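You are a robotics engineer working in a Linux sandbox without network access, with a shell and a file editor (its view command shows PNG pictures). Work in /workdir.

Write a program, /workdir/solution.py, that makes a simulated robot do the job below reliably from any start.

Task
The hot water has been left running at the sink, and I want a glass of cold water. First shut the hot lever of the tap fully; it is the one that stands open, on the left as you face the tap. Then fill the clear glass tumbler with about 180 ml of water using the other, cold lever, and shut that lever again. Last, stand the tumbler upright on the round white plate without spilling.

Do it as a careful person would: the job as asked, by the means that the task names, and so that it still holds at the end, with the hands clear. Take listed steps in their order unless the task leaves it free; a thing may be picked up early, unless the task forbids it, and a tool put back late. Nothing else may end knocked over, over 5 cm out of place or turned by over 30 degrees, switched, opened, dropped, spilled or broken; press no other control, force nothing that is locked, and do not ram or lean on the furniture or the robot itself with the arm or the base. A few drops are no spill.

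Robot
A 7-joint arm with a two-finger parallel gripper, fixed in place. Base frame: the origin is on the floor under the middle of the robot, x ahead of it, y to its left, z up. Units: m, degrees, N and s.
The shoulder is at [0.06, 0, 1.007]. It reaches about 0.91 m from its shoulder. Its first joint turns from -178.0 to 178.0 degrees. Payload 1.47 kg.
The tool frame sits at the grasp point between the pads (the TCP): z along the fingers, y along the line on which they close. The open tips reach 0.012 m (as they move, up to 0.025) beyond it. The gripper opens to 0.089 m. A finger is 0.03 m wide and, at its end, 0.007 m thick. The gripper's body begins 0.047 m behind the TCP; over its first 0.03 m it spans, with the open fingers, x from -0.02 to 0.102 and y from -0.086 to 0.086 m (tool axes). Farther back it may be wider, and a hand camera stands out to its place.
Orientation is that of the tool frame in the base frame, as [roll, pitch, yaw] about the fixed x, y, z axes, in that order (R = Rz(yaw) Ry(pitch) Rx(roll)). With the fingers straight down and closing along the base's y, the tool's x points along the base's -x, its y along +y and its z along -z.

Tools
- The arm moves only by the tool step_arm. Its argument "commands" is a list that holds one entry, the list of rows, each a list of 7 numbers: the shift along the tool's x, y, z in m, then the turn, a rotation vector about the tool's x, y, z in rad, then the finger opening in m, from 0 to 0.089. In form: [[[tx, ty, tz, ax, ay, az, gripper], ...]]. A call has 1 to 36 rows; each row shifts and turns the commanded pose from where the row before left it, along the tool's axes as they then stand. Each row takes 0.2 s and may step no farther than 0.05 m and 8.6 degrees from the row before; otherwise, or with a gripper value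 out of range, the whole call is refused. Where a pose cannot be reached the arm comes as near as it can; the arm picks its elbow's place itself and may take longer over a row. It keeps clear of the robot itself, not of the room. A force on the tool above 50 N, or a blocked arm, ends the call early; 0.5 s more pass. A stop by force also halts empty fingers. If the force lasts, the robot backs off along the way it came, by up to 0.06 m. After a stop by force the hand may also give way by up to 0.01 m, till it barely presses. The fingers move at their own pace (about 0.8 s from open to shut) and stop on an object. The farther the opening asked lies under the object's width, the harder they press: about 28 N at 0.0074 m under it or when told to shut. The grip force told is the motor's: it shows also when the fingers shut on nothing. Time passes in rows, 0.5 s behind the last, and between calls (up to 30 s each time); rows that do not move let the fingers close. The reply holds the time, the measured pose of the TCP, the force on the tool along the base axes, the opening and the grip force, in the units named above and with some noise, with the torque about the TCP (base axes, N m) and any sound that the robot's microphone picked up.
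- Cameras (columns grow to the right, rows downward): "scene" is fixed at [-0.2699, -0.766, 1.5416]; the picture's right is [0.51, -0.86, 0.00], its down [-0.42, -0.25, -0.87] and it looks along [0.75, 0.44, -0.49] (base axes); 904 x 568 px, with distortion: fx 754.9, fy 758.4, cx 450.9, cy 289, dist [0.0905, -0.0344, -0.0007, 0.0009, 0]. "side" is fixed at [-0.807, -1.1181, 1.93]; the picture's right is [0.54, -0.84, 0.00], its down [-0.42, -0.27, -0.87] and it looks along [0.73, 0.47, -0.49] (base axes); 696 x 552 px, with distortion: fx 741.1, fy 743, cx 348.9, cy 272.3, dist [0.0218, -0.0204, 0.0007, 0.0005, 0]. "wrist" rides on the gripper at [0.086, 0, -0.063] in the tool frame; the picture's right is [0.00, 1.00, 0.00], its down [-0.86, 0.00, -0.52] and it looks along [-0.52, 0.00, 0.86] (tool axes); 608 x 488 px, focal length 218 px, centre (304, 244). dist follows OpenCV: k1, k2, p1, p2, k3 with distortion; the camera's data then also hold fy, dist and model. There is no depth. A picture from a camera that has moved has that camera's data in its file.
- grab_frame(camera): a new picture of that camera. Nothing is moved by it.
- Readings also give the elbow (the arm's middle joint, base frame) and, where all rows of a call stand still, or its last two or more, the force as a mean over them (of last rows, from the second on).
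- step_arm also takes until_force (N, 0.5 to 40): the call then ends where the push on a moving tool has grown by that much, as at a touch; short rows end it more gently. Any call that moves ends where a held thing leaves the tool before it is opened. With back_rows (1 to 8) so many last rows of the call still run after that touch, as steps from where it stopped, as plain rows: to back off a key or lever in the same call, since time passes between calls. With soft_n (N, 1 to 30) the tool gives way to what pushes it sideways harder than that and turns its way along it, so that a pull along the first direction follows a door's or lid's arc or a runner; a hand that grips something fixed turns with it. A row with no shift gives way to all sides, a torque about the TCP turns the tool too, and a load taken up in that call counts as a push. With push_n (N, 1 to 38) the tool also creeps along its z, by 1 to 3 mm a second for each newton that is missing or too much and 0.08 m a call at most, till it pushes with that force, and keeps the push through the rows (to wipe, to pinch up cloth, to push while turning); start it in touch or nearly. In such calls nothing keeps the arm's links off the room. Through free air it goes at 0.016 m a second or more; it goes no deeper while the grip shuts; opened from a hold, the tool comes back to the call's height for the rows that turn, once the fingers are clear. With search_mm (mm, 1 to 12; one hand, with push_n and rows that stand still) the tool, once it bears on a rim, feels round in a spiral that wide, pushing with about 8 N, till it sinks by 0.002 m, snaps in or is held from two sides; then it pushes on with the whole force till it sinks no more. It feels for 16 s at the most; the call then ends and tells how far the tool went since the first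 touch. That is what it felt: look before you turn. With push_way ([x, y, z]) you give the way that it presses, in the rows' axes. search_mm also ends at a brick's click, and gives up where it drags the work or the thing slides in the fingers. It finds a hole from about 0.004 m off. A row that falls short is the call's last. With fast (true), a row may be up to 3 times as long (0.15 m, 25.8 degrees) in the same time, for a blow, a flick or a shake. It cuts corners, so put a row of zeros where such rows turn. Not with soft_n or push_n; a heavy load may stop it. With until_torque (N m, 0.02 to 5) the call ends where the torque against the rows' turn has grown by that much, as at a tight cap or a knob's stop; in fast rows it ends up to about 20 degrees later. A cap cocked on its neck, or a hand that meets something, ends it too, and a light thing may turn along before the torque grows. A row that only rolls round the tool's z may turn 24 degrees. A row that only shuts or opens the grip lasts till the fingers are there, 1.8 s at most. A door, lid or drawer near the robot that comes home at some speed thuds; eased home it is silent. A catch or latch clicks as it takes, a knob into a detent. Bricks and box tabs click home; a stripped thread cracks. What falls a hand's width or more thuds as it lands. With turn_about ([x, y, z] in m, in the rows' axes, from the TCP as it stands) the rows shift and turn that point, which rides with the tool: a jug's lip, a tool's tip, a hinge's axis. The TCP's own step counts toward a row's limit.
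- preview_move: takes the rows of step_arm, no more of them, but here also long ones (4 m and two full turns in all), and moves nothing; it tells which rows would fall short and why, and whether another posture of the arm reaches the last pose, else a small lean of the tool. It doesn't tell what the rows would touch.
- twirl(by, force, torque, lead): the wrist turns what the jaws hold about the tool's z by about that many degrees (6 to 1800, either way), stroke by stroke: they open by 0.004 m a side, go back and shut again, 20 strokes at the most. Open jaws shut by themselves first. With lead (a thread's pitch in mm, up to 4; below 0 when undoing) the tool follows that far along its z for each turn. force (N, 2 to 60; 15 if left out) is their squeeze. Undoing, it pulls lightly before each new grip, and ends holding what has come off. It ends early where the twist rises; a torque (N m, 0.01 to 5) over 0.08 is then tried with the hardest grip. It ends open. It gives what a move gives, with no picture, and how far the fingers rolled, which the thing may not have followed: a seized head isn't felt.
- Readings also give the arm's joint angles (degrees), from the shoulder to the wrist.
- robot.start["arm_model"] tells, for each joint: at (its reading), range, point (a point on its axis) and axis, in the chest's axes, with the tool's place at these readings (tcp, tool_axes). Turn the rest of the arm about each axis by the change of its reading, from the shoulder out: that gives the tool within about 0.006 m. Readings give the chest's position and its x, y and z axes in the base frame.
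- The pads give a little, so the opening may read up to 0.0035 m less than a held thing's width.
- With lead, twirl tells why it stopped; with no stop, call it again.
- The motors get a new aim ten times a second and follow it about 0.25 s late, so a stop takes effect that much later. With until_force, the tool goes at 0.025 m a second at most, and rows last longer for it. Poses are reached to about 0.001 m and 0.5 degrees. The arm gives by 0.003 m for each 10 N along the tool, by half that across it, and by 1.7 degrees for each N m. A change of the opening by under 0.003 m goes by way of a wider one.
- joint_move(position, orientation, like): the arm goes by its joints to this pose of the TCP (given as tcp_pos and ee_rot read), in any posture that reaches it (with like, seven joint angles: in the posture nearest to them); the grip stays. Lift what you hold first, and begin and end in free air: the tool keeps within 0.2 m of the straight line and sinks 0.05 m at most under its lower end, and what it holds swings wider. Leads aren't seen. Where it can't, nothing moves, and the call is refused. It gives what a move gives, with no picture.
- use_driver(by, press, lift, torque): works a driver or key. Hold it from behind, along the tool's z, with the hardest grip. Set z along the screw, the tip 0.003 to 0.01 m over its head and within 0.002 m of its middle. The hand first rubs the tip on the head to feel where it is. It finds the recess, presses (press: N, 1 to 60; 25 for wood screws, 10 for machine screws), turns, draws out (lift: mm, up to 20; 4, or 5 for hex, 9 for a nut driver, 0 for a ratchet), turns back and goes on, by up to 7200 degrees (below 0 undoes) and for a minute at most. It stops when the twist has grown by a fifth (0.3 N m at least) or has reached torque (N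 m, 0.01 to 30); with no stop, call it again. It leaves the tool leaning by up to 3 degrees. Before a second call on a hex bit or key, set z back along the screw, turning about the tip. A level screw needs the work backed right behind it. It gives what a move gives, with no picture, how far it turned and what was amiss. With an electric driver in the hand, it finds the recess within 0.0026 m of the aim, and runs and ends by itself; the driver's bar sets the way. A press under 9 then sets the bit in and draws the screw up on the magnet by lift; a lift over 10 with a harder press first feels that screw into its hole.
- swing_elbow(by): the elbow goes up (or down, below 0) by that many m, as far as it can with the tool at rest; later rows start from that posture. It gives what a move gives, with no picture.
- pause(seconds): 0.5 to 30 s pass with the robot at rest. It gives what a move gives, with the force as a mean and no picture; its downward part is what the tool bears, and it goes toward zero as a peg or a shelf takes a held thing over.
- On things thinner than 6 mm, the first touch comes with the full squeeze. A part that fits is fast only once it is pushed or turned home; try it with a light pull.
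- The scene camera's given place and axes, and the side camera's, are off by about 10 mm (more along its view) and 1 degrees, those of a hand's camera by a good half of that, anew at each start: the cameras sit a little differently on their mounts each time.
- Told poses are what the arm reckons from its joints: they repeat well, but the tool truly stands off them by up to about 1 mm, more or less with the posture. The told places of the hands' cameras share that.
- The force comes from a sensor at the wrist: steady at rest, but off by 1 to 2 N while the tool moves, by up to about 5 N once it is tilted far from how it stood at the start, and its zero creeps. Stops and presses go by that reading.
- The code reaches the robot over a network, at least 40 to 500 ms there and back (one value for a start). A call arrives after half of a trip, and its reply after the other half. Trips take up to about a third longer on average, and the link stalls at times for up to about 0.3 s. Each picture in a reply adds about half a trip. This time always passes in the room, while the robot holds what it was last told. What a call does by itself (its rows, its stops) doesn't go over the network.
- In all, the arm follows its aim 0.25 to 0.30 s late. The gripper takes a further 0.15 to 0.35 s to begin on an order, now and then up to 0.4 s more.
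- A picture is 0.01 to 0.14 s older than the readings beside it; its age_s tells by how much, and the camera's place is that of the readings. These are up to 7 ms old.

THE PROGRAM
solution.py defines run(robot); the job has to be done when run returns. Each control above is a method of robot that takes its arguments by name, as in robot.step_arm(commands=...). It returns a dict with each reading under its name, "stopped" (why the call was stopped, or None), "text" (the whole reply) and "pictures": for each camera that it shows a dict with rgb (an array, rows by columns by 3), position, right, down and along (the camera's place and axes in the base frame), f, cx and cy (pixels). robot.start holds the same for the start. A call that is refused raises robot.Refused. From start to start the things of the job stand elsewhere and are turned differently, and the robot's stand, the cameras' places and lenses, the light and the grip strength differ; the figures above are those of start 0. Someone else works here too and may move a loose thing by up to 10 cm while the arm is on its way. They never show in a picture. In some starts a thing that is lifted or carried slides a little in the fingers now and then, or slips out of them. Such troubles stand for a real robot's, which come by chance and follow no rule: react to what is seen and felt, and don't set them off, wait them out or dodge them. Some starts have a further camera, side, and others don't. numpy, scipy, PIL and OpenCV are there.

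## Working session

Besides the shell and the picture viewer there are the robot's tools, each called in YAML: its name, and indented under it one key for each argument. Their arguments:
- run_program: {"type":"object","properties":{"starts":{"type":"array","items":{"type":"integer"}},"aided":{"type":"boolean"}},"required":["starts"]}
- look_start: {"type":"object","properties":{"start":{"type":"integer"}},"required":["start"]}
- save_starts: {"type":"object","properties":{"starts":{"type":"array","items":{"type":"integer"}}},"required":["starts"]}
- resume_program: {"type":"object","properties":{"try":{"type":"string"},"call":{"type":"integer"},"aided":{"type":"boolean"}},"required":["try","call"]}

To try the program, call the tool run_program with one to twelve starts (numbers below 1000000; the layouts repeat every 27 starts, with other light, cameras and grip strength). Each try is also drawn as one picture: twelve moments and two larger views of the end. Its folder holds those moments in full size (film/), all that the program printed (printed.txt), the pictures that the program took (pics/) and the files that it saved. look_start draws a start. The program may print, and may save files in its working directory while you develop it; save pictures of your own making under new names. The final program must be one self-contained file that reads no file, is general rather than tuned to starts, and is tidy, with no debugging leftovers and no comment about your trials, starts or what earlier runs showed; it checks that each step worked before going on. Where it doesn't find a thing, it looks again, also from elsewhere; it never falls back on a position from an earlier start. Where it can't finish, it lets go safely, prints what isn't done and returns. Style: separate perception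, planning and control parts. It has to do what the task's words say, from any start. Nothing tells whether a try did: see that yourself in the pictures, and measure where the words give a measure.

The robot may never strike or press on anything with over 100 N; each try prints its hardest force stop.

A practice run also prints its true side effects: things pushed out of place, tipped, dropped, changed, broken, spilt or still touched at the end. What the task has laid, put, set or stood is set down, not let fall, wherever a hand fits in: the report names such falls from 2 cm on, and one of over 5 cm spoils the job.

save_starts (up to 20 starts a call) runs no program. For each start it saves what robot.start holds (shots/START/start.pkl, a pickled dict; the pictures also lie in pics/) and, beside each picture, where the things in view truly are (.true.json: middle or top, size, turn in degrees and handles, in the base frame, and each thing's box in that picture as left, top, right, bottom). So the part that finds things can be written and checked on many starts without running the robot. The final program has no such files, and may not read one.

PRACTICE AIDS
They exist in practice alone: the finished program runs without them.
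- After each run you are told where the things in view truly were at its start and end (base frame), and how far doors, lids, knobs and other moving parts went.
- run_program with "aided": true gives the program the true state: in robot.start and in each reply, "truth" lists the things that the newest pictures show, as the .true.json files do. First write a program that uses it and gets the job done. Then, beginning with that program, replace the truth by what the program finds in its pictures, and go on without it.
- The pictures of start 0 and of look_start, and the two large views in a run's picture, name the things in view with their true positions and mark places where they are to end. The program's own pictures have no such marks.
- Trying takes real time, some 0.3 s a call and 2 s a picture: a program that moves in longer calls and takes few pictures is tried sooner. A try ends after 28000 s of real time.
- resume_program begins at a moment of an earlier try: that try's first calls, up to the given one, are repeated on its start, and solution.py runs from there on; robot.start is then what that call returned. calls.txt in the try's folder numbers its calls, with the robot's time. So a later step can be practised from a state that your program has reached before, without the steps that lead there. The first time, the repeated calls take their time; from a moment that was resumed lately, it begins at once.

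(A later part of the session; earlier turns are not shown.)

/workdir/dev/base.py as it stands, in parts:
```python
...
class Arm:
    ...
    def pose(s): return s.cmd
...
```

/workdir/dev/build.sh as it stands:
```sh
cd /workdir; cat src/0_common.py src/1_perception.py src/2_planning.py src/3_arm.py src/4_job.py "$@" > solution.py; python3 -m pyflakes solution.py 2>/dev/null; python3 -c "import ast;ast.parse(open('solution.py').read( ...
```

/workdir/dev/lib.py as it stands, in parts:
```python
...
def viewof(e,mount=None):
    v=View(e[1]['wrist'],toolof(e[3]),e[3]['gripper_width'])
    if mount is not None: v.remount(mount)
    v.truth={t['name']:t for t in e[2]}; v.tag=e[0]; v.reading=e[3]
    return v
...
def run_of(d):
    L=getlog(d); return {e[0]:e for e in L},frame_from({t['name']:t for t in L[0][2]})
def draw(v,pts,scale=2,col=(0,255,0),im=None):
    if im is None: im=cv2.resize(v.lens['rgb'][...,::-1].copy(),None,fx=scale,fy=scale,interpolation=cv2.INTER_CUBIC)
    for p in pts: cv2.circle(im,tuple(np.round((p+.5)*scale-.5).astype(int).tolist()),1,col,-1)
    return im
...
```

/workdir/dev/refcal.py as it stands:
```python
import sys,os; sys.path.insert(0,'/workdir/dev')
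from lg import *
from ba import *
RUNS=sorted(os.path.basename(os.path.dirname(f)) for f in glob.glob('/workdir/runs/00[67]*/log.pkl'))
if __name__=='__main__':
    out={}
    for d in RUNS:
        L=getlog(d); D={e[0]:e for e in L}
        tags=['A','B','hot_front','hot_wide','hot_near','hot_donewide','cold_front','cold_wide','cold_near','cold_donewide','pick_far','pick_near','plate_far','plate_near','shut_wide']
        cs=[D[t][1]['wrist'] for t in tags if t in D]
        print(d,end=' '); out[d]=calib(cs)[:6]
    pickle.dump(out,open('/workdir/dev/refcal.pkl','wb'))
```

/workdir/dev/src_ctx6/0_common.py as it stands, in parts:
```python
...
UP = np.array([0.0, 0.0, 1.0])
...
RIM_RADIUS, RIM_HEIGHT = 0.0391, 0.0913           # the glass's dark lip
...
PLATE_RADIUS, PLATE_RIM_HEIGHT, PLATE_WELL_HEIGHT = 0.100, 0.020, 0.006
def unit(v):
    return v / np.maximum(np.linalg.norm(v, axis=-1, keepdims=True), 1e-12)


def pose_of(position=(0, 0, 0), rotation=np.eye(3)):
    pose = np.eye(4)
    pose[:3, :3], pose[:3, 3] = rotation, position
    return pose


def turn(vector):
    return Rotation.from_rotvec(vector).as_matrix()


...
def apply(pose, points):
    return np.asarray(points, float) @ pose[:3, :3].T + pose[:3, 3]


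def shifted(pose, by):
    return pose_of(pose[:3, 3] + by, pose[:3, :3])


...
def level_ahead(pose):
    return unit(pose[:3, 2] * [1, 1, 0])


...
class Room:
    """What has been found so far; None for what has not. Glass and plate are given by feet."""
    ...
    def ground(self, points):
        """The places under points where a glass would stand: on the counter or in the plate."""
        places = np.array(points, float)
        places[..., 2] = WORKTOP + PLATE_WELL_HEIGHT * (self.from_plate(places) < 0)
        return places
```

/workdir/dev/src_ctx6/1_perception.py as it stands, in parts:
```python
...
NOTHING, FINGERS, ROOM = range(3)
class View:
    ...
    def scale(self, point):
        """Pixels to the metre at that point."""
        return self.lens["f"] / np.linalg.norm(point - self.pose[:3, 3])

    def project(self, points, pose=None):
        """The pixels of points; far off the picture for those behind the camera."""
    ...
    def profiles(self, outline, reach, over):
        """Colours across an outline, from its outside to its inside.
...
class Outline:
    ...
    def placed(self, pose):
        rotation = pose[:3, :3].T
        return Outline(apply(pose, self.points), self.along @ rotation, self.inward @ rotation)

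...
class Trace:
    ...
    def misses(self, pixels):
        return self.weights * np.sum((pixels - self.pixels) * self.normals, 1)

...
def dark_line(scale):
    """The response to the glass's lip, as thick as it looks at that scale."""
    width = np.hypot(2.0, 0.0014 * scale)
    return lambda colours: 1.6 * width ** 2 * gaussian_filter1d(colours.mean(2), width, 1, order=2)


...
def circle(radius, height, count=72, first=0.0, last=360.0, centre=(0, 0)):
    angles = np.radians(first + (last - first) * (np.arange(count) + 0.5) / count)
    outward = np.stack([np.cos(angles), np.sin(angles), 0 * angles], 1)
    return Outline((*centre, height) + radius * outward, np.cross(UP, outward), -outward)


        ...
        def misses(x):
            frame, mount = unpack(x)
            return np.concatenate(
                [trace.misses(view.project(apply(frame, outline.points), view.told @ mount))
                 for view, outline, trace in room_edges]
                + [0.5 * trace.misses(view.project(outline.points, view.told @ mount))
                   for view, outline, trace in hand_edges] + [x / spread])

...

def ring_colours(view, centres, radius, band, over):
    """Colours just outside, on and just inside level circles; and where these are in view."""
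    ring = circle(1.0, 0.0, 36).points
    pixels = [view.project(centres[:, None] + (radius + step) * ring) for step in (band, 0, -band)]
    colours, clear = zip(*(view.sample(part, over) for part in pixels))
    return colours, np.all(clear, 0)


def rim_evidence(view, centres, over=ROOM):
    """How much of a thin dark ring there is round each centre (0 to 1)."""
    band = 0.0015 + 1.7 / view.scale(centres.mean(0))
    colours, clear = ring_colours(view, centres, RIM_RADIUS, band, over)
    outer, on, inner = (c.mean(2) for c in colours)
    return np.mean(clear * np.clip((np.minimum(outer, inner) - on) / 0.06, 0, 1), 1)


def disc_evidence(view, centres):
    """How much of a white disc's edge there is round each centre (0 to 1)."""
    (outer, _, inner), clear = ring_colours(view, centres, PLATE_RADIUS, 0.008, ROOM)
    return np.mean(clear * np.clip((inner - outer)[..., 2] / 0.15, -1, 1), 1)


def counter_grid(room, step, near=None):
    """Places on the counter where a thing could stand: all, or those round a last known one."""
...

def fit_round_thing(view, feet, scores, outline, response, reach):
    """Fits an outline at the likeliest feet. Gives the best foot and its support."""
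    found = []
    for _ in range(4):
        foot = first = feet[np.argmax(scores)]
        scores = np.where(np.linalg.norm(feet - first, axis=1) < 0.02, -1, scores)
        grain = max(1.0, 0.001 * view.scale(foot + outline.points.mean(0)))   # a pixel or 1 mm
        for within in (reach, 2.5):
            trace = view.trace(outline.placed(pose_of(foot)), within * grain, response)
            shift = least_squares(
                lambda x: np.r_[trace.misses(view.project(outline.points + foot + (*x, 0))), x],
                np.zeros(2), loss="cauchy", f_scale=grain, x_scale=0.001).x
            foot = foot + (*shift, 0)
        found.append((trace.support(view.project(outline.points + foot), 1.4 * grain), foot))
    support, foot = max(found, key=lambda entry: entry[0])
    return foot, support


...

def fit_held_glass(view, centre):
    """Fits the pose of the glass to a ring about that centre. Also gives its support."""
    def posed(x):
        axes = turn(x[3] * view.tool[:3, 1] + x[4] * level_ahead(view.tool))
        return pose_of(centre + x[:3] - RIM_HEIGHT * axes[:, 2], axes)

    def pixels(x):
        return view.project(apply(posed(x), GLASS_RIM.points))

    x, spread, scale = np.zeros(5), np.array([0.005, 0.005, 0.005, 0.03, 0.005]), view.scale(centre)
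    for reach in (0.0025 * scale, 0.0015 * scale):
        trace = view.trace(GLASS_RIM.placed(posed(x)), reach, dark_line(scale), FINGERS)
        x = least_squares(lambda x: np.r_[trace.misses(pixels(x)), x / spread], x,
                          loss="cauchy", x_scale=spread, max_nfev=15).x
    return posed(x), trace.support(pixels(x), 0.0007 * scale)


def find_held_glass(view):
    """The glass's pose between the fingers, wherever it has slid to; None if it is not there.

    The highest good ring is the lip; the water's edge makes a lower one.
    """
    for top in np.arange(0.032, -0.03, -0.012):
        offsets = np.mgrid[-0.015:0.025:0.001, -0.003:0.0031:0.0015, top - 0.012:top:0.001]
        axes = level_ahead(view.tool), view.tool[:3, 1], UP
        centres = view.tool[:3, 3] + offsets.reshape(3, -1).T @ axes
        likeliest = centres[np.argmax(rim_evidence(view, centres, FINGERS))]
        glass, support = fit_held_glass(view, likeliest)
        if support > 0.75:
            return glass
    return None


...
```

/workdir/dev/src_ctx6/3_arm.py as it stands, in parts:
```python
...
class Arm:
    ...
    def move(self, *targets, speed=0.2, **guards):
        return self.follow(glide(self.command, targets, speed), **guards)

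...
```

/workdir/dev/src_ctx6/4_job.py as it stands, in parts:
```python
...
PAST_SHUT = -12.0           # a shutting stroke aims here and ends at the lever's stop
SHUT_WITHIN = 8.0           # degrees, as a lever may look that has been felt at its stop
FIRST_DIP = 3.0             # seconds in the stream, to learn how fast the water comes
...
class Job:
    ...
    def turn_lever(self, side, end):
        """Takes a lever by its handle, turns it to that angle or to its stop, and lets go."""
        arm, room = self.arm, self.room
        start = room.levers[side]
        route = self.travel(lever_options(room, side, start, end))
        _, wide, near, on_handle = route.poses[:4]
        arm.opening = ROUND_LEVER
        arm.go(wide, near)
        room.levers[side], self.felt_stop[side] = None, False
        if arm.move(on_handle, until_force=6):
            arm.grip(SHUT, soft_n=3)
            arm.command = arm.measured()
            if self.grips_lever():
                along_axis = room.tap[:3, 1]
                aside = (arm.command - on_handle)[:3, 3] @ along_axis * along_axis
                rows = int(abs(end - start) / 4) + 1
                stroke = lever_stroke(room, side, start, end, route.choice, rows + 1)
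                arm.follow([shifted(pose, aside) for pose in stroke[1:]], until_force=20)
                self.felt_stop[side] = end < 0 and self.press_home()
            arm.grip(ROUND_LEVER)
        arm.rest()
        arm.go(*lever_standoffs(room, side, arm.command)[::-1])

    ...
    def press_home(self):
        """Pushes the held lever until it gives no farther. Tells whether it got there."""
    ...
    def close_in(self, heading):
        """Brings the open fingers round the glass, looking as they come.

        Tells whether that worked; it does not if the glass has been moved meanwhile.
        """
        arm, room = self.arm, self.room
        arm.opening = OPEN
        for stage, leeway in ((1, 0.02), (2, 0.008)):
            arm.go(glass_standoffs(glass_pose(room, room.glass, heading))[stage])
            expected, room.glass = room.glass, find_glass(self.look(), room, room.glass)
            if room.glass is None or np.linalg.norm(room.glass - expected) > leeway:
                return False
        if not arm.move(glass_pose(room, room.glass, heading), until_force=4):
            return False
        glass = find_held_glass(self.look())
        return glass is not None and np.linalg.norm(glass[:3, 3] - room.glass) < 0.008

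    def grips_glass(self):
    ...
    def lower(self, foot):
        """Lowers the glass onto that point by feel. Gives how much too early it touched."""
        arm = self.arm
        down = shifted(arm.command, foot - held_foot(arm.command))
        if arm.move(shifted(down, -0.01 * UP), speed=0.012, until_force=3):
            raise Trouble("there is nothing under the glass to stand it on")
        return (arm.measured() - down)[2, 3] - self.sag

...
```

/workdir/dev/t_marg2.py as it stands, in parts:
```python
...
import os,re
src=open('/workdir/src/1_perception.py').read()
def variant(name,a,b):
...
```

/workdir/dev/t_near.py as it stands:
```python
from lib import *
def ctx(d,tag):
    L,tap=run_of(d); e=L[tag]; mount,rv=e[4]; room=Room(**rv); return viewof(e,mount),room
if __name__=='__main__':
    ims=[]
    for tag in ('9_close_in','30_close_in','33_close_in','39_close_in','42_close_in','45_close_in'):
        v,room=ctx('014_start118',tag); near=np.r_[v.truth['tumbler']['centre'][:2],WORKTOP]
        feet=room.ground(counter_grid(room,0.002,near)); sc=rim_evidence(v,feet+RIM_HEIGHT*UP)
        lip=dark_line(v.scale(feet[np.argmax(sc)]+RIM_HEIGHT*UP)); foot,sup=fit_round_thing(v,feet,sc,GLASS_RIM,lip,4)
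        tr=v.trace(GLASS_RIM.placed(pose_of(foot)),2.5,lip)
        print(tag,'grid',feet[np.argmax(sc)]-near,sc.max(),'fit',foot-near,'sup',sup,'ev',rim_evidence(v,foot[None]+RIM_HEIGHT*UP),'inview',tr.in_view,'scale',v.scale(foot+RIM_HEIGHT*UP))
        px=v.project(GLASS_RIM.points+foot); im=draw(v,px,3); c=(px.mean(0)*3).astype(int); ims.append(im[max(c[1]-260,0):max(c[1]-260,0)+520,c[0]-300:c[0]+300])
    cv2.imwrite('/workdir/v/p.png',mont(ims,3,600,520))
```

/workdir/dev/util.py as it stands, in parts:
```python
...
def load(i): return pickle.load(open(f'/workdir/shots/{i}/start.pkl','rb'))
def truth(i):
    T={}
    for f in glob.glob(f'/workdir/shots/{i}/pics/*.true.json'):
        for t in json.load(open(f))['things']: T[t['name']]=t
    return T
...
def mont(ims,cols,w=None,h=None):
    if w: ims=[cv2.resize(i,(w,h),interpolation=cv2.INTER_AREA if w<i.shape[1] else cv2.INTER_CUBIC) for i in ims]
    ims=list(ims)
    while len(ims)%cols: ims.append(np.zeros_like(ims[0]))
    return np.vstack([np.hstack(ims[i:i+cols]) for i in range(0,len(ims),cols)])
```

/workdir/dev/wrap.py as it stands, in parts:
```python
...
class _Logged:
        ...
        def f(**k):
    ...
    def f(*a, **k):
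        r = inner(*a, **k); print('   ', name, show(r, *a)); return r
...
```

```bash
cd /workdir; cp -r src dev/src_ctx7a; python3 - <<'E'
import re
def sub(f,a,b):
    s=open(f).read(); assert s.count(a)==1,(f,a,s.count(a)); open(f,'w').write(s.replace(a,b))
P='src/1_perception.py'
sub(P,'''def ring_colours(view, centres, radius, band, over):
    """Colours just outside, on and just inside level circles; and where these are in view."""
    ring = circle(1.0, 0.0, 36).points
''','''def ring_colours(view, centres, radius, band, over, lean=np.eye(3)):
    """Colours just outside, on and just inside circles; and where these are in view."""
    ring = circle(1.0, 0.0, 36).points @ lean.T
''')
sub(P,'def rim_evidence(view, centres, over=ROOM):','def rim_evidence(view, centres, over=ROOM, lean=np.eye(3)):')
sub(P,'colours, clear = ring_colours(view, centres, RIM_RADIUS, band, over)','colours, clear = ring_colours(view, centres, RIM_RADIUS, band, over, lean)')
s=open(P).read()
a=s.index('def fit_round_thing'); b=s.index('def fit_held_glass')
s=s[:a]+'''def fit_ring(view, ring, centre, response, reach, lean):
    """Fits a ring that may shift sideways and lean about that much. Gives its support and pose."""
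    def posed(x):
        return pose_of(centre + (*x[:2], 0), turn((*x[2:], 0)))

    def pixels(x):
        return view.project(apply(posed(x), ring.points))

    x, spread = np.zeros(4), np.array([1, 1, lean, lean])
    grain = max(1.0, 0.001 * view.scale(centre))                # a pixel or a millimetre
    for within in (reach, 2.5):
        trace = view.trace(ring.placed(posed(x)), within * grain, response)
        x = least_squares(lambda x: np.r_[trace.misses(pixels(x)), x / spread], x, loss="cauchy",
                          f_scale=grain, x_scale=np.r_[0.001, 0.001, lean, lean], max_nfev=15).x
    return trace.support(pixels(x), 1.4 * grain), posed(x)


def likeliest(centres, scores, count=4):
    """The centres with the best scores, well apart from each other."""
    for _ in range(count):
        centre = centres[np.argmax(scores)]
        scores = np.where(np.linalg.norm(centres - centre, axis=1) < 0.02, -1, scores)
        yield centre


GLASS_RIM, PLATE_EDGE = circle(RIM_RADIUS, 0.0), circle(PLATE_RADIUS, 0.0, 90)


def find_glass(view, room, near=None):
    """The point under the lip of the glass as it stands on the counter or the plate, or None."""
    feet = room.ground(counter_grid(room, 0.003 if near is None else 0.002, near))
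    centres = feet + RIM_HEIGHT * UP
    for centre in likeliest(centres, rim_evidence(view, centres)) if len(feet) else ():
        support, lip = fit_ring(view, GLASS_RIM, centre, dark_line(view.scale(centre)), 4, 0.02)
        if support > 0.8 and rim_evidence(view, lip[None, :3, 3], lean=lip[:3, :3]) > 0.45:
            return lip[:3, 3] - RIM_HEIGHT * UP
    return None


def find_plate(view, room, near=None):
    """The point of the counter under the plate's middle, or None."""
    centres = counter_grid(room, 0.005, near) + PLATE_RIM_HEIGHT * UP
    support, edge = max((fit_ring(view, PLATE_EDGE, centre, whiter_inside, 7, 0.001)
                         for centre in likeliest(centres, disc_evidence(view, centres))),
                        key=lambda fit: fit[0])
    return edge[:3, 3] - PLATE_RIM_HEIGHT * UP if support > 0.7 else None


'''+s[b:]
open(P,'w').write(s)
sub(P,'''    """Fits the pose of the glass to a ring about that centre. Also gives its support."""
    def posed(x):
        axes = turn(x[3] * view.tool[:3, 1] + x[4] * level_ahead(view.tool))
        return pose_of(centre + x[:3] - RIM_HEIGHT * axes[:, 2], axes)
''','''    """Fits the pose of the glass to a ring about that centre. Also gives its support."""
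    def posed(x):
        return pose_of(centre + x[:3],
                       turn(x[3] * view.tool[:3, 1] + x[4] * level_ahead(view.tool)))
''')
sub(P,'''    return posed(x), trace.support(pixels(x), 0.0007 * scale)''','''    return posed(x) @ pose_of(-RIM_HEIGHT * UP), trace.support(pixels(x), 0.0007 * scale)''')
sub(P,'''        likeliest = centres[np.argmax(rim_evidence(view, centres, FINGERS))]
        glass, support = fit_held_glass(view, likeliest)
''','''        best = centres[np.argmax(rim_evidence(view, centres, FINGERS))]
        glass, support = fit_held_glass(view, best)
''')
J='src/4_job.py'
sub(J,'''                rows = int(abs(end - start) / 4) + 1
''','''                rows = int(abs(end - start) / LEVER_ROW) + 1
''')
sub(J,'''                self.felt_stop[side] = end < 0 and self.press_home()
''','''                self.felt_stop[side] = end < 0 and (self.press_home() or start < SHUT_WITHIN)
''')
sub(J,'''SHUT_WITHIN = 8.0 ''','''LEVER_ROW = 2.2             # degrees in a row, so that the lever meets its stop gently
SHUT_WITHIN = 8.0 ''')
sub(J,'''        return glass is not None and np.linalg.norm(glass[:3, 3] - room.glass) < 0.008
''','''        lip = room.glass + RIM_HEIGHT * UP
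        return glass is not None and np.linalg.norm(apply(glass, RIM_HEIGHT * UP) - lip) < 0.008
''')
sub(J,'''        if arm.move(shifted(down, -0.01 * UP), speed=0.012, until_force=3):''','''        if arm.move(shifted(down, (min(self.sag, 0) - 0.01) * UP), speed=0.012, until_force=3):''')
E
cd dev; cat > t_marg.py <<'E'
from lib import *
import os
rng=np.random.default_rng(0); ERR=float(sys.argv[1]); runs=sys.argv[2:] or [os.path.basename(os.path.dirname(p)) for p in sorted(glob.glob('/workdir/runs/01[1-9]*/log.pkl'))]
def glass_scores(v,room,near):
    feet=room.ground(counter_grid(room,0.003 if near is None else 0.002,near))
    if not len(feet): return []
    cs=feet+RIM_HEIGHT*UP; out=[]
    for c in likeliest(cs,rim_evidence(v,cs)):
        s,lip=fit_ring(v,GLASS_RIM,c,dark_line(v.scale(c)),4,.02); out.append((lip[:3,3]-RIM_HEIGHT*UP,s,rim_evidence(v,lip[None,:3,3],lean=lip[:3,:3])[0],np.degrees(np.arccos(min(1,lip[2,2])))))
    return out
for d in runs:
    L,tap=run_of(d); pos=[];neg=[];held=[]
    for tag,e in L.items():
        if not any(k in tag for k in ('close_in','see_it','search','check_hold','1_survey')) or 'sink' in tag: continue
        mount,rv=e[4]
        if tag=='1_survey': mount,rv=L['4_survey'][4] if '4_survey' in L else (None,None)
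        if not rv: continue
        room=Room(**rv); v=viewof(e,mount@pose_of(ERR*unit(rng.normal(size=3))))
        if 'tumbler' not in v.truth: continue
        t=room.ground(np.array(v.truth['tumbler']['centre'])); dist=np.linalg.norm((t-v.tool[:3,3])[:2])
        if 'check_hold' in tag or dist<.02:
            g=find_held_glass(v); held.append(0 if g is None else fit_held_glass(v,apply(g,RIM_HEIGHT*UP))[1]); continue
        fits=glass_scores(v,room,None if 'search' in tag or 'survey' in tag else t)
        good=[f for f in fits if np.linalg.norm(f[0]-t)<.012]
        if good: f,s,ev,l=good[0]; pos.append((s,ev,np.linalg.norm(f-t)*1e3,l))
        else: pos.append((0,0,0,0))
        for _ in range(2):
            a=rng.uniform(0,6.3); fits+=glass_scores(v,room,t+.21*np.array([np.cos(a),np.sin(a),0]))
        neg+=[(s,ev,l,min(s/.8,ev/.45)) for f,s,ev,l in fits if np.linalg.norm(f-t)>.012]
    pos=np.array(pos); neg=np.array(neg)
    print(d,'true: sup',np.sort(pos[:,0])[:3].round(2),'ev',np.sort(pos[:,1])[:3].round(2),'err',pos[:,2].max().round(1),'lean',pos[:,3].max().round(1),'| false: sup',neg[:,0].max().round(2),'ev',neg[:,1].max().round(2),'worst',neg[np.argmax(neg[:,3])].round(2),'| held',np.sort(held)[:3].round(2),flush=True)
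E
(timeout 550 python3 t_marg.py 0 > /tmp/m0.txt 2>&1 & timeout 550 python3 t_marg.py 0.003 > /tmp/m3.txt 2>&1; wait); cat /tmp/m0.txt; echo; cat /tmp/m3.txt
```

```text
011_start43 true: sup [1. 1. 1.] ev [0.95 1.   1.  ] err 1.7 lean 1.6 | false: sup 0.89 ev 0.4 worst [0.85 0.37 1.99 0.81] | held [0.89 0.9  0.9 ]
011_start45 true: sup [0.97 0.99 1.  ] ev [0.94 0.97 0.99] err 1.4 lean 1.0 | false: sup 0.94 ev 0.43 worst [0.94 0.43 8.86 0.96] | held [0.87 0.89 0.89]
013_start107 true: sup [0.97 0.99 0.99] ev [0.92 0.94 0.97] err 0.7 lean 1.2 | false: sup 0.73 ev 0.32 worst [0.52 0.31 0.81 0.65] | held [0.86 0.88 0.89]
013_start2 true: sup [0.98 0.99 0.99] ev [0.97 0.97 0.99] err 1.6 lean 1.1 | false: sup 0.99 ev 0.57 worst [0.69 0.44 3.77 0.86] | held [0.88 0.88 0.88]
014_start108 true: sup [1. 1. 1.] ev [0.78 0.94 0.97] err 1.3 lean 1.4 | false: sup 0.73 ev 0.43 worst [0.69 0.43 1.82 0.87] | held [0.89 0.92 0.92]
014_start112 true: sup [0.94 0.97 0.99] ev [0.89 0.89 0.92] err 1.7 lean 1.2 | false: sup 0.7 ev 0.45 worst [0.7  0.43 3.66 0.87] | held [0.88 0.88 0.9 ]
014_start116 true: sup [1. 1. 1.] ev [1. 1. 1.] err 1.8 lean 0.7 | false: sup 0.83 ev 0.45 worst [0.83 0.45 0.07 1.  ] | held [0.9  0.93 0.96]
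014_start118 true: sup [0.98 1.   1.  ] ev [0.65 0.94 0.94] err 2.4 lean 2.1 | false: sup 0.81 ev 0.57 worst [0.81 0.57 6.46 1.01] | held [0.93 0.93 0.93]
015_start217 true: sup [0.94 0.95 0.96] ev [0.84 0.85 0.86] err 1.5 lean 0.9 | false: sup 0.7 ev 0.42 worst [0.7  0.42 4.38 0.87] | held [0.89 0.9  0.9 ]
015_start219 true: sup [0.97 1.   1.  ] ev [0.86 0.94 0.96] err 1.1 lean 1.5 | false: sup 0.79 ev 0.49 worst [0.79 0.49 3.93 0.99] | held [0.9  0.91 0.92]
015_start221 true: sup [0.97 0.99 1.  ] ev [0.77 0.97 0.98] err 1.5 lean 1.2 | false: sup 0.73 ev 0.52 worst [0.73 0.43 1.23 0.91] | held [0.88 0.91 0.94]
015_start222 true: sup [1. 1. 1.] ev [0.97 0.97 0.97] err 4.7 lean 1.3 | false: sup 0.96 ev 0.51 worst [0.71 0.41 3.67 0.89] | held [0.85 0.88 0.88]
015_start223 true: sup [0.97 0.97 0.99] ev [0.83 0.83 0.86] err 5.3 lean 6.2 | false: sup 0.89 ev 0.53 worst [0.88 0.42 0.25 0.93] | held [0.97 0.99 1.  ]
015_start225 true: sup [0.99 0.99 1.  ] ev [0.94 0.97 0.97] err 2.7 lean 2.2 | false: sup 0.71 ev 0.45 worst [0.71 0.43 4.29 0.89] | held [0.88 0.93 0.93]
015_start227 true: sup [0.99 1.   1.  ] ev [0.96 0.97 0.97] err 2.2 lean 1.1 | false: sup 0.83 ev 0.59 worst [0.83 0.52 4.73 1.04] | held [0.92 0.92 0.92]
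015_start235 true: sup [0.94 0.98 0.99] ev [0.78 0.86 0.88] err 1.2 lean 1.8 | false: sup 0.7 ev 0.48 worst [0.61 0.48 4.16 0.77] | held [0.76 0.76 0.78]

011_start43 true: sup [0.88 1.   1.  ] ev [0.87 0.96 1.  ] err 3.8 lean 3.5 | false: sup 0.87 ev 0.38 worst [0.87 0.36 1.97 0.79] | held [0.89 0.9  0.9 ]
011_start45 true: sup [0.88 0.93 0.99] ev [0.76 0.94 0.94] err 4.5 lean 3.1 | false: sup 0.79 ev 0.44 worst [0.79 0.44 5.6  0.97] | held [0.87 0.89 0.89]
013_start107 true: sup [0.97 0.97 0.99] ev [0.89 0.9  0.92] err 3.9 lean 3.3 | false: sup 0.7 ev 0.34 worst [0.57 0.31 2.25 0.68] | held [0.86 0.87 0.89]
013_start2 true: sup [0.78 0.98 0.99] ev [0.67 0.97 0.98] err 3.2 lean 2.2 | false: sup 0.72 ev 0.58 worst [0.69 0.44 4.04 0.86] | held [0.88 0.88 0.88]
014_start108 true: sup [0.81 0.94 0.94] ev [0.86 0.86 0.9 ] err 4.6 lean 3.1 | false: sup 0.7 ev 0.5 worst [0.7  0.5  1.04 0.88] | held [0.89 0.9  0.92]
014_start112 true: sup [0.92 0.93 0.97] ev [0.85 0.89 0.92] err 4.5 lean 3.3 | false: sup 0.72 ev 0.44 worst [0.7  0.44 3.64 0.88] | held [0.88 0.9  0.9 ]
014_start116 true: sup [0.82 0.93 1.  ] ev [0.72 0.86 1.  ] err 3.5 lean 2.1 | false: sup 0.79 ev 0.45 worst [0.79 0.45 0.12 0.99] | held [0.83 0.89 0.93]
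014_start118 true: sup [0.89 0.89 0.89] ev [0.67 0.86 0.86] err 4.3 lean 4.1 | false: sup 0.81 ev 0.57 worst [0.81 0.57 6.62 1.01] | held [0.93 0.93 0.93]
015_start217 true: sup [0.85 0.86 0.89] ev [0.68 0.74 0.82] err 4.1 lean 1.8 | false: sup 0.69 ev 0.43 worst [0.69 0.43 4.46 0.87] | held [0.75 0.78 0.89]
015_start219 true: sup [0.75 1.   1.  ] ev [0.6  0.92 0.94] err 4.9 lean 4.1 | false: sup 0.76 ev 0.5 worst [0.76 0.5  3.93 0.95] | held [0.9  0.91 0.92]
015_start221 true: sup [0.75 0.78 0.97] ev [0.67 0.78 0.79] err 4.0 lean 2.5 | false: sup 0.72 ev 0.5 worst [0.72 0.5  4.26 0.9 ] | held [0.88 0.91 0.94]
015_start222 true: sup [0.99 1.   1.  ] ev [0.94 0.97 0.97] err 7.9 lean 3.0 | false: sup 0.91 ev 0.53 worst [0.71 0.41 3.51 0.89] | held [0.76 0.79 0.83]
015_start223 true: sup [0.92 0.99 0.99] ev [0.78 0.81 0.81] err 7.7 lean 7.2 | false: sup 0.97 ev 0.55 worst [0.68 0.46 6.93 0.85] | held [0.97 0.99 1.  ]
015_start225 true: sup [0.9  0.92 0.99] ev [0.84 0.88 0.95] err 5.9 lean 4.4 | false: sup 0.65 ev 0.44 worst [0.65 0.42 5.14 0.82] | held [0.83 0.88 0.92]
015_start227 true: sup [0.88 0.9  1.  ] ev [0.81 0.89 0.97] err 5.3 lean 2.0 | false: sup 0.82 ev 0.56 worst [0.82 0.52 4.87 1.03] | held [0.92 0.92 0.92]
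015_start235 true: sup [0.89 0.96 0.98] ev [0.75 0.82 0.86] err 4.7 lean 2.7 | false: sup 0.7 ev 0.46 worst [0.63 0.46 3.79 0.78] | held [0.84 0.85 0.86]
```

```bash
cd /workdir; python3 - <<'E'
def sub(f,a,b):
    s=open(f).read(); assert s.count(a)==1,(f,a,s.count(a)); open(f,'w').write(s.replace(a,b))
P='src/1_perception.py'
sub(P,'''    centres = feet + RIM_HEIGHT * UP
    for centre in likeliest(centres, rim_evidence(view, centres)) if len(feet) else ():
        support, lip = fit_ring(view, GLASS_RIM, centre, dark_line(view.scale(centre)), 4, 0.02)
        if support > 0.8 and rim_evidence(view, lip[None, :3, 3], lean=lip[:3, :3]) > 0.45:
            return lip[:3, 3] - RIM_HEIGHT * UP
    return None
''','''    if not len(feet):
        return None
    centres, found = feet + RIM_HEIGHT * UP, []
    for centre in likeliest(centres, rim_evidence(view, centres)):
        support, lip = fit_ring(view, GLASS_RIM, centre, dark_line(view.scale(centre)), 4, 0.02)
        found.append((support * rim_evidence(view, lip[None, :3, 3], lean=lip[:3, :3])[0], lip))
    score, lip = max(found, key=lambda fit: fit[0])
    return lip[:3, 3] - RIM_HEIGHT * UP if score > 0.52 else None
''')
E
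cd dev; cat > t_h235.py <<'E'
from t_near import *
def fit(view, centre, sp):
    def posed(x): return pose_of(centre + x[:3], turn(x[3] * view.tool[:3, 1] + x[4] * level_ahead(view.tool)))
    def pixels(x): return view.project(apply(posed(x), GLASS_RIM.points))
    x, spread, scale = np.zeros(5), np.array([0.005, 0.005, 0.005, 0.03, sp]), view.scale(centre)
    for reach in (0.0025 * scale, 0.0015 * scale):
        trace = view.trace(GLASS_RIM.placed(posed(x)), reach, dark_line(scale), FINGERS)
        x = least_squares(lambda x: np.r_[trace.misses(pixels(x)), x / spread], x, loss="cauchy", x_scale=spread, max_nfev=15).x
    return posed(x), trace.support(pixels(x), 0.0007 * scale),x,trace.in_view
ims=[]
for tag in ('18_check_hold','19_check_hold','20_check_hold','21_check_hold','22_check_hold','23_check_hold','24_check_hold','25_check_hold','26_check_hold','29_check_hold','32_check_hold'):
    v,room=ctx('015_start235',tag); g=find_held_glass(v); c=apply(g,RIM_HEIGHT*UP)
    print(tag,g[:3,3]+g[:3,2]*.046-v.truth['tumbler']['centre'],{k:b for k,b in v.truth['tumbler'].items() if k in('tilt','up','axis')},[(round(r[1],2),np.degrees(r[2][3:]).round(1),round(r[3],2)) for r in (fit(v,c,sp) for sp in (.005,.02))])
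    if tag[:2] in ('18','22','26','32'):
        px=v.project(apply(g,GLASS_RIM.points+RIM_HEIGHT*UP)); im=draw(v,px,3); ims.append(im[480:1400,450:1370])
cv2.imwrite('/workdir/v/p.png',mont(ims,2,700,700))
E
python3 t_h235.py
```

```text
18_check_hold [ 0.0018  0.0012 -0.0014] {'tilt': 0} [(np.float64(0.92), array([1. , 0.6]), np.float64(1.0)), (np.float64(0.92), array([1. , 0.8]), np.float64(1.0))]
19_check_hold [ 0.0021  0.0009 -0.0015] {'tilt': 3} [(np.float64(0.99), array([-2.1,  0.4]), np.float64(1.0)), (np.float64(0.99), array([-2.1,  0.6]), np.float64(1.0))]
20_check_hold [ 0.003   0.0003 -0.0008] {'tilt': 4} [(np.float64(0.86), array([-0.8,  0. ]), np.float64(1.0)), (np.float64(0.86), array([-0.8,  0.2]), np.float64(1.0))]
21_check_hold [ 0.0036 -0.0002 -0.0011] {'tilt': 4} [(np.float64(0.89), array([0.4, 0.1]), np.float64(1.0)), (np.float64(0.9), array([0.3, 0.6]), np.float64(1.0))]
22_check_hold [ 0.0025 -0.0013 -0.0011] {'tilt': 4} [(np.float64(0.88), array([ 0.8, -0. ]), np.float64(1.0)), (np.float64(0.88), array([ 0.8, -0.1]), np.float64(1.0))]
23_check_hold [ 0.0015 -0.0007 -0.0003] {'tilt': 4} [(np.float64(0.99), array([-2.6,  0. ]), np.float64(1.0)), (np.float64(0.99), array([-2.6,  0.1]), np.float64(1.0))]
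24_check_hold [ 0.0013 -0.0002 -0.0004] {'tilt': 4} [(np.float64(0.92), array([-2.9,  0.1]), np.float64(1.0)), (np.float64(0.92), array([-2.9,  0.2]), np.float64(1.0))]
25_check_hold [ 0.0024 -0.0011 -0.0016] {'tilt': 4} [(np.float64(0.79), array([ 0.5, -0. ]), np.float64(1.0)), (np.float64(0.79), array([ 0.6, -0.1]), np.float64(1.0))]
26_check_hold [ 0.0025 -0.0012 -0.001 ] {'tilt': 4} [(np.float64(0.76), array([0.6, 0. ]), np.float64(1.0)), (np.float64(0.76), array([0.6, 0.1]), np.float64(1.0))]
29_check_hold [ 0.0022 -0.0003 -0.0006] {'tilt': 4} [(np.float64(0.89), array([-3.3,  0.1]), np.float64(1.0)), (np.float64(0.89), array([-3.3,  0.3]), np.float64(1.0))]
32_check_hold [ 0.0019  0.0013 -0.0004] {'tilt': 4} [(np.float64(0.97), array([-3.2,  0.3]), np.float64(1.0)), (np.float64(0.98), array([-3.2,  0.5]), np.float64(1.0))]
```

View /workdir/v/p.png

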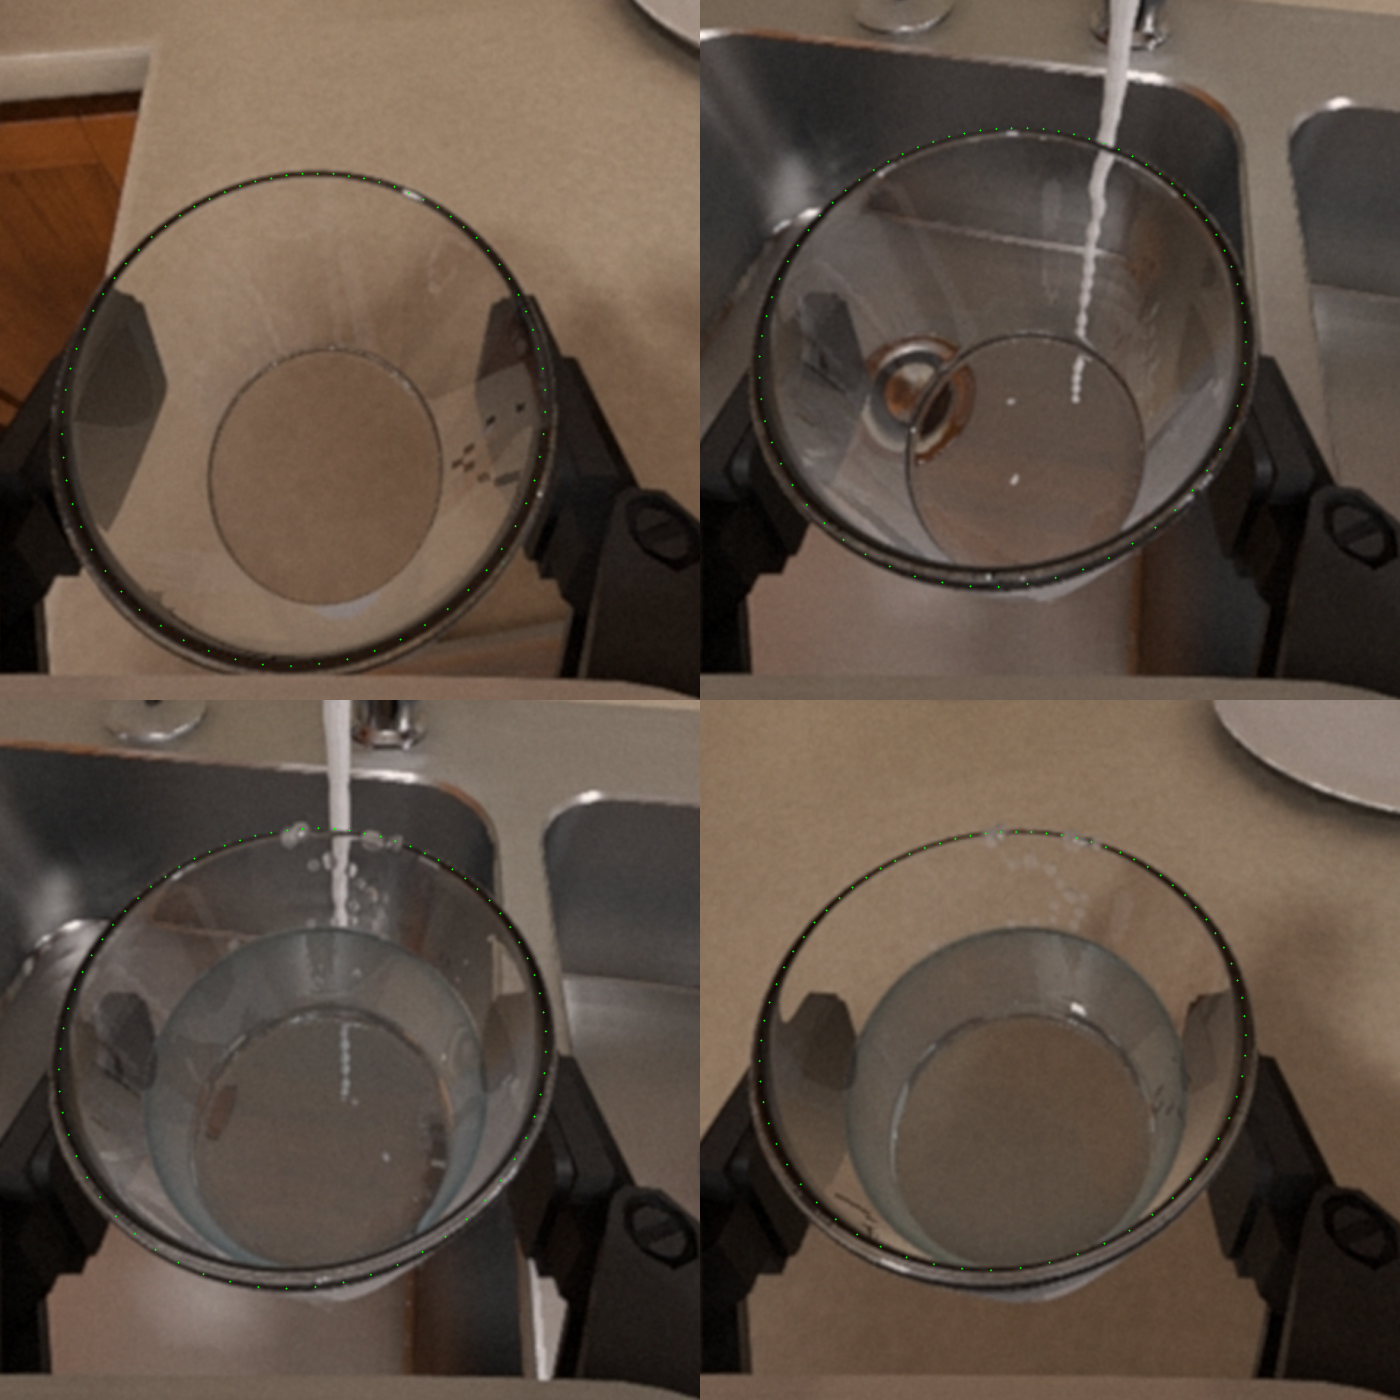

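```bash
cd /workdir/dev; cat > t_held.py <<'E'
from lib import *
import os
runs=[os.path.basename(os.path.dirname(p)) for p in sorted(glob.glob('/workdir/runs/01[1-9]*/log.pkl'))][int(sys.argv[1])::2]
def bands(view):
    out=[]
    for top in np.arange(0.032, -0.03, -0.012):
        offsets = np.mgrid[-0.015:0.025:0.001, -0.003:0.0031:0.0015, top - 0.012:top:0.001]
        axes = level_ahead(view.tool), view.tool[:3, 1], UP
        centres = view.tool[:3, 3] + offsets.reshape(3, -1).T @ axes
        best = centres[np.argmax(rim_evidence(view, centres, FINGERS))]
        out.append(fit_held_glass(view, best))
    return out
for d in runs:
    L,tap=run_of(d); pos=[];above=[0];below=[0];none=[0]
    for i,(tag,e) in enumerate(L.items()):
        if not any(k in tag for k in ('close_in','check_hold')): continue
        mount,rv=e[4]; v=viewof(e,mount)
        if 'tumbler' not in v.truth: continue
        t=np.array(v.truth['tumbler']['centre'])+.0453*UP; dist=np.linalg.norm((t-v.tool[:3,3])[:2])
        B=[(apply(g,RIM_HEIGHT*UP)-t,s) for g,s in bands(v)]
        if dist>.03: none+=[s for _,s in B]; continue
        pos.append(max([s for o,s in B if np.linalg.norm(o)<.006],default=0))
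        above+=[s for o,s in B if np.linalg.norm(o)>=.006 and o[2]>0]; below+=[s for o,s in B if np.linalg.norm(o)>=.006 and o[2]<0]
    print(d,'true',np.sort(pos)[:3].round(2),'above',np.sort(above)[-2:].round(2),'below',np.sort(below)[-2:].round(2),'none',np.sort(none)[-2:].round(2),flush=True)
E
(timeout 560 python3 t_held.py 0 > /tmp/m0.txt 2>&1 & timeout 560 python3 t_held.py 1 > /tmp/m3.txt 2>&1; wait); cat /tmp/m0.txt /tmp/m3.txt | sort
```

```text
011_start43 true [0.89 0.9  0.9 ] above [0] below [0.99 0.99] none [0.36 0.36]
011_start45 true [0.87 0.89 0.9 ] above [0] below [0.98 0.98] none [0.37 0.43]
013_start107 true [0.86 0.86 0.89] above [0.   0.59] below [1. 1.] none [0.33 0.34]
013_start2 true [0.88 0.88 0.88] above [0.   0.52] below [1. 1.] none [0.36 0.37]
014_start108 true [0.89 0.92 0.92] above [0] below [0.96 1.  ] none [0.36 0.44]
014_start112 true [0.88 0.88 0.9 ] above [0] below [0.96 0.96] none [0.36 0.4 ]
014_start116 true [0.9  0.93 0.96] above [0.   0.56] below [0.99 0.99] none [0.37 0.37]
014_start118 true [0.93 0.93 0.93] above [0] below [0.99 0.99] none [0.37 0.38]
015_start217 true [0.9 0.9 0.9] above [0.58 0.66] below [1. 1.] none [0.4  0.41]
015_start219 true [0.91 0.92 0.92] above [0] below [0.94 1.  ] none [0.36 0.46]
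015_start221 true [0.88 0.91 0.92] above [0.  0.5] below [0.96 0.99] none [0.34 0.38]
015_start222 true [0.85 0.88 0.88] above [0.   0.61] below [1. 1.] none [0.38 0.43]
015_start223 true [0.97 0.99 1.  ] above [0.   0.62] below [0.59 0.59] none [0.36 0.4 ]
015_start225 true [0.87 0.93 0.93] above [0.57 0.7 ] below [0.97 0.98] none [0.33 0.34]
015_start227 true [0.92 0.92 0.92] above [0] below [0.98 0.98] none [0.27 0.33]
015_start235 true [0.76 0.76 0.78] above [0.   0.56] below [0.92 0.98] none [0.31 0.41]
```

```bash
cd /workdir/dev; cat > t_held2.py <<'E'
from lib import *
import os
runs=[os.path.basename(os.path.dirname(p)) for p in sorted(glob.glob('/workdir/runs/01[1-9]*/log.pkl'))][int(sys.argv[1])::2]
def bands(view):
    out=[]
    for top in np.arange(0.032, -0.03, -0.012):
        offsets = np.mgrid[-0.015:0.025:0.001, -0.003:0.0031:0.0015, top - 0.012:top:0.001]
        axes = level_ahead(view.tool), view.tool[:3, 1], UP
        centres = view.tool[:3, 3] + offsets.reshape(3, -1).T @ axes
        best = centres[np.argmax(rim_evidence(view, centres, FINGERS))]
        g,s=fit_held_glass(view, best); lip=g@pose_of(RIM_HEIGHT*UP); pts=apply(lip,GLASS_RIM.points); px=view.project(pts); sc=view.scale(lip[:3,3])
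        tr=view.trace(GLASS_RIM.placed(lip),.0015*sc,dark_line(sc),FINGERS)
        loc=view.lens['f']/np.linalg.norm(pts-view.pose[:3,3],axis=1)
        _,_,off,col,clear=view.profiles(GLASS_RIM.placed(lip),4,FINGERS); r=dark_line(sc)(col)[:,np.abs(off)<=1.5].max(1)
        out.append((lip[:3,3],s,tr.support(px,.0007*loc),tr.support(px,.001*loc),np.median(r),np.mean(np.clip(r/.15,0,1)),rim_evidence(view,lip[None,:3,3],FINGERS,lip[:3,:3])[0]))
    return out
rows=[]
for d in runs:
    L,tap=run_of(d)
    for i,(tag,e) in enumerate(L.items()):
        if not any(k in tag for k in ('close_in','check_hold')): continue
        mount,rv=e[4]; v=viewof(e,mount)
        if 'tumbler' not in v.truth: continue
        t=np.array(v.truth['tumbler']['centre'])+.0453*UP; dist=np.linalg.norm((t-v.tool[:3,3])[:2])
        if dist>.03: continue
        rows.append((d,tag,np.array([[np.linalg.norm(b[0]-t),(b[0]-t)[2],*b[1:]] for b in bands(v)])))
pickle.dump(rows,open(f'/tmp/held{sys.argv[1]}.pkl','wb'))
E
(timeout 560 python3 t_held2.py 0 & timeout 560 python3 t_held2.py 1 ; wait); python3 - <<'E'
import pickle,numpy as np
np.set_printoptions(precision=3,suppress=True,linewidth=200)
R=pickle.load(open('/tmp/held0.pkl','rb'))+pickle.load(open('/tmp/held1.pkl','rb'))
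for c,n in zip(range(2,8),('sup','loc.7','loc1','median','mean.15','ev')):
    T=np.array([b[b[:,0]<.006,c].max() for _,_,b in R]); A=np.concatenate([b[(b[:,0]>=.006)&(b[:,1]>0),c] for _,_,b in R]); B=np.concatenate([b[(b[:,0]>=.006)&(b[:,1]<0),c] for _,_,b in R])
    M=np.array([b[b[:,0]<.006,c].max()-b[b[:,0]>=.006,c].max(initial=0) for _,_,b in R])
    print(n,'true',np.sort(T)[:5],'above',np.sort(A)[-4:],'below',np.sort(B)[-4:],'margin',np.sort(M)[:4])
for d,tag,b in R:
    for r in b:
        if r[0]>=.006 and r[1]>0 and r[2]>.55: print(d,tag,r)
print(np.sort(np.concatenate([b[(b[:,0]>=.006)&(b[:,1]<0)&(b[:,2]>.65),1] for _,_,b in R]))[-20:])
E
```

```text
sup true [0.764 0.764 0.776 0.792 0.806] above [0.612 0.623 0.659 0.695] below [1. 1. 1. 1.] margin [-0.117 -0.075 -0.054 -0.049]
loc.7 true [0.762 0.764 0.764 0.778 0.806] above [0.608 0.609 0.629 0.696] below [1. 1. 1. 1.] margin [-0.111 -0.075 -0.055 -0.054]
loc1 true [0.806 0.819 0.819 0.831 0.833] above [0.7   0.701 0.734 0.765] below [1. 1. 1. 1.] margin [-0.086 -0.075 -0.069 -0.057]
median true [0.296 0.317 0.318 0.319 0.32 ] above [0.131 0.132 0.133 0.14 ] below [0.381 0.406 0.425 0.442] margin [0.092 0.095 0.125 0.131]
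mean.15 true [0.826 0.827 0.832 0.847 0.848] above [0.572 0.606 0.613 0.659] below [0.861 0.861 0.866 0.867] margin [0.09  0.124 0.129 0.13 ]
ev true [0.599 0.618 0.622 0.622 0.624] above [0.505 0.51  0.52  0.521] below [0.964 0.967 0.969 0.969] margin [-0.13  -0.119 -0.118 -0.118]
013_start107 24_check_hold [0.011 0.003 0.594 0.596 0.665 0.094 0.567 0.521]
014_start116 11_check_hold [0.012 0.011 0.563 0.487 0.611 0.106 0.548 0.431]
015_start217 22_check_hold [0.009 0.002 0.584 0.629 0.701 0.125 0.566 0.424]
015_start217 23_check_hold [0.008 0.002 0.659 0.609 0.7   0.119 0.57  0.505]
015_start223 12_check_hold [0.012 0.008 0.623 0.608 0.696 0.131 0.572 0.51 ]
015_start222 31_check_hold [0.021 0.014 0.612 0.49  0.734 0.08  0.521 0.443]
015_start225 21_check_hold [0.007 0.007 0.695 0.696 0.765 0.103 0.659 0.397]
015_start225 22_check_hold [0.013 0.006 0.564 0.564 0.655 0.14  0.606 0.52 ]
015_start225 23_check_hold [0.011 0.007 0.574 0.526 0.596 0.133 0.613 0.444]
015_start235 14_check_hold [0.012 0.01  0.556 0.513 0.584 0.041 0.445 0.431]
[-0.005 -0.005 -0.004 -0.004 -0.004 -0.004 -0.004 -0.003 -0.003 -0.003 -0.003 -0.003 -0.003 -0.003 -0.002 -0.002 -0.002 -0.002 -0.002 -0.001]
```

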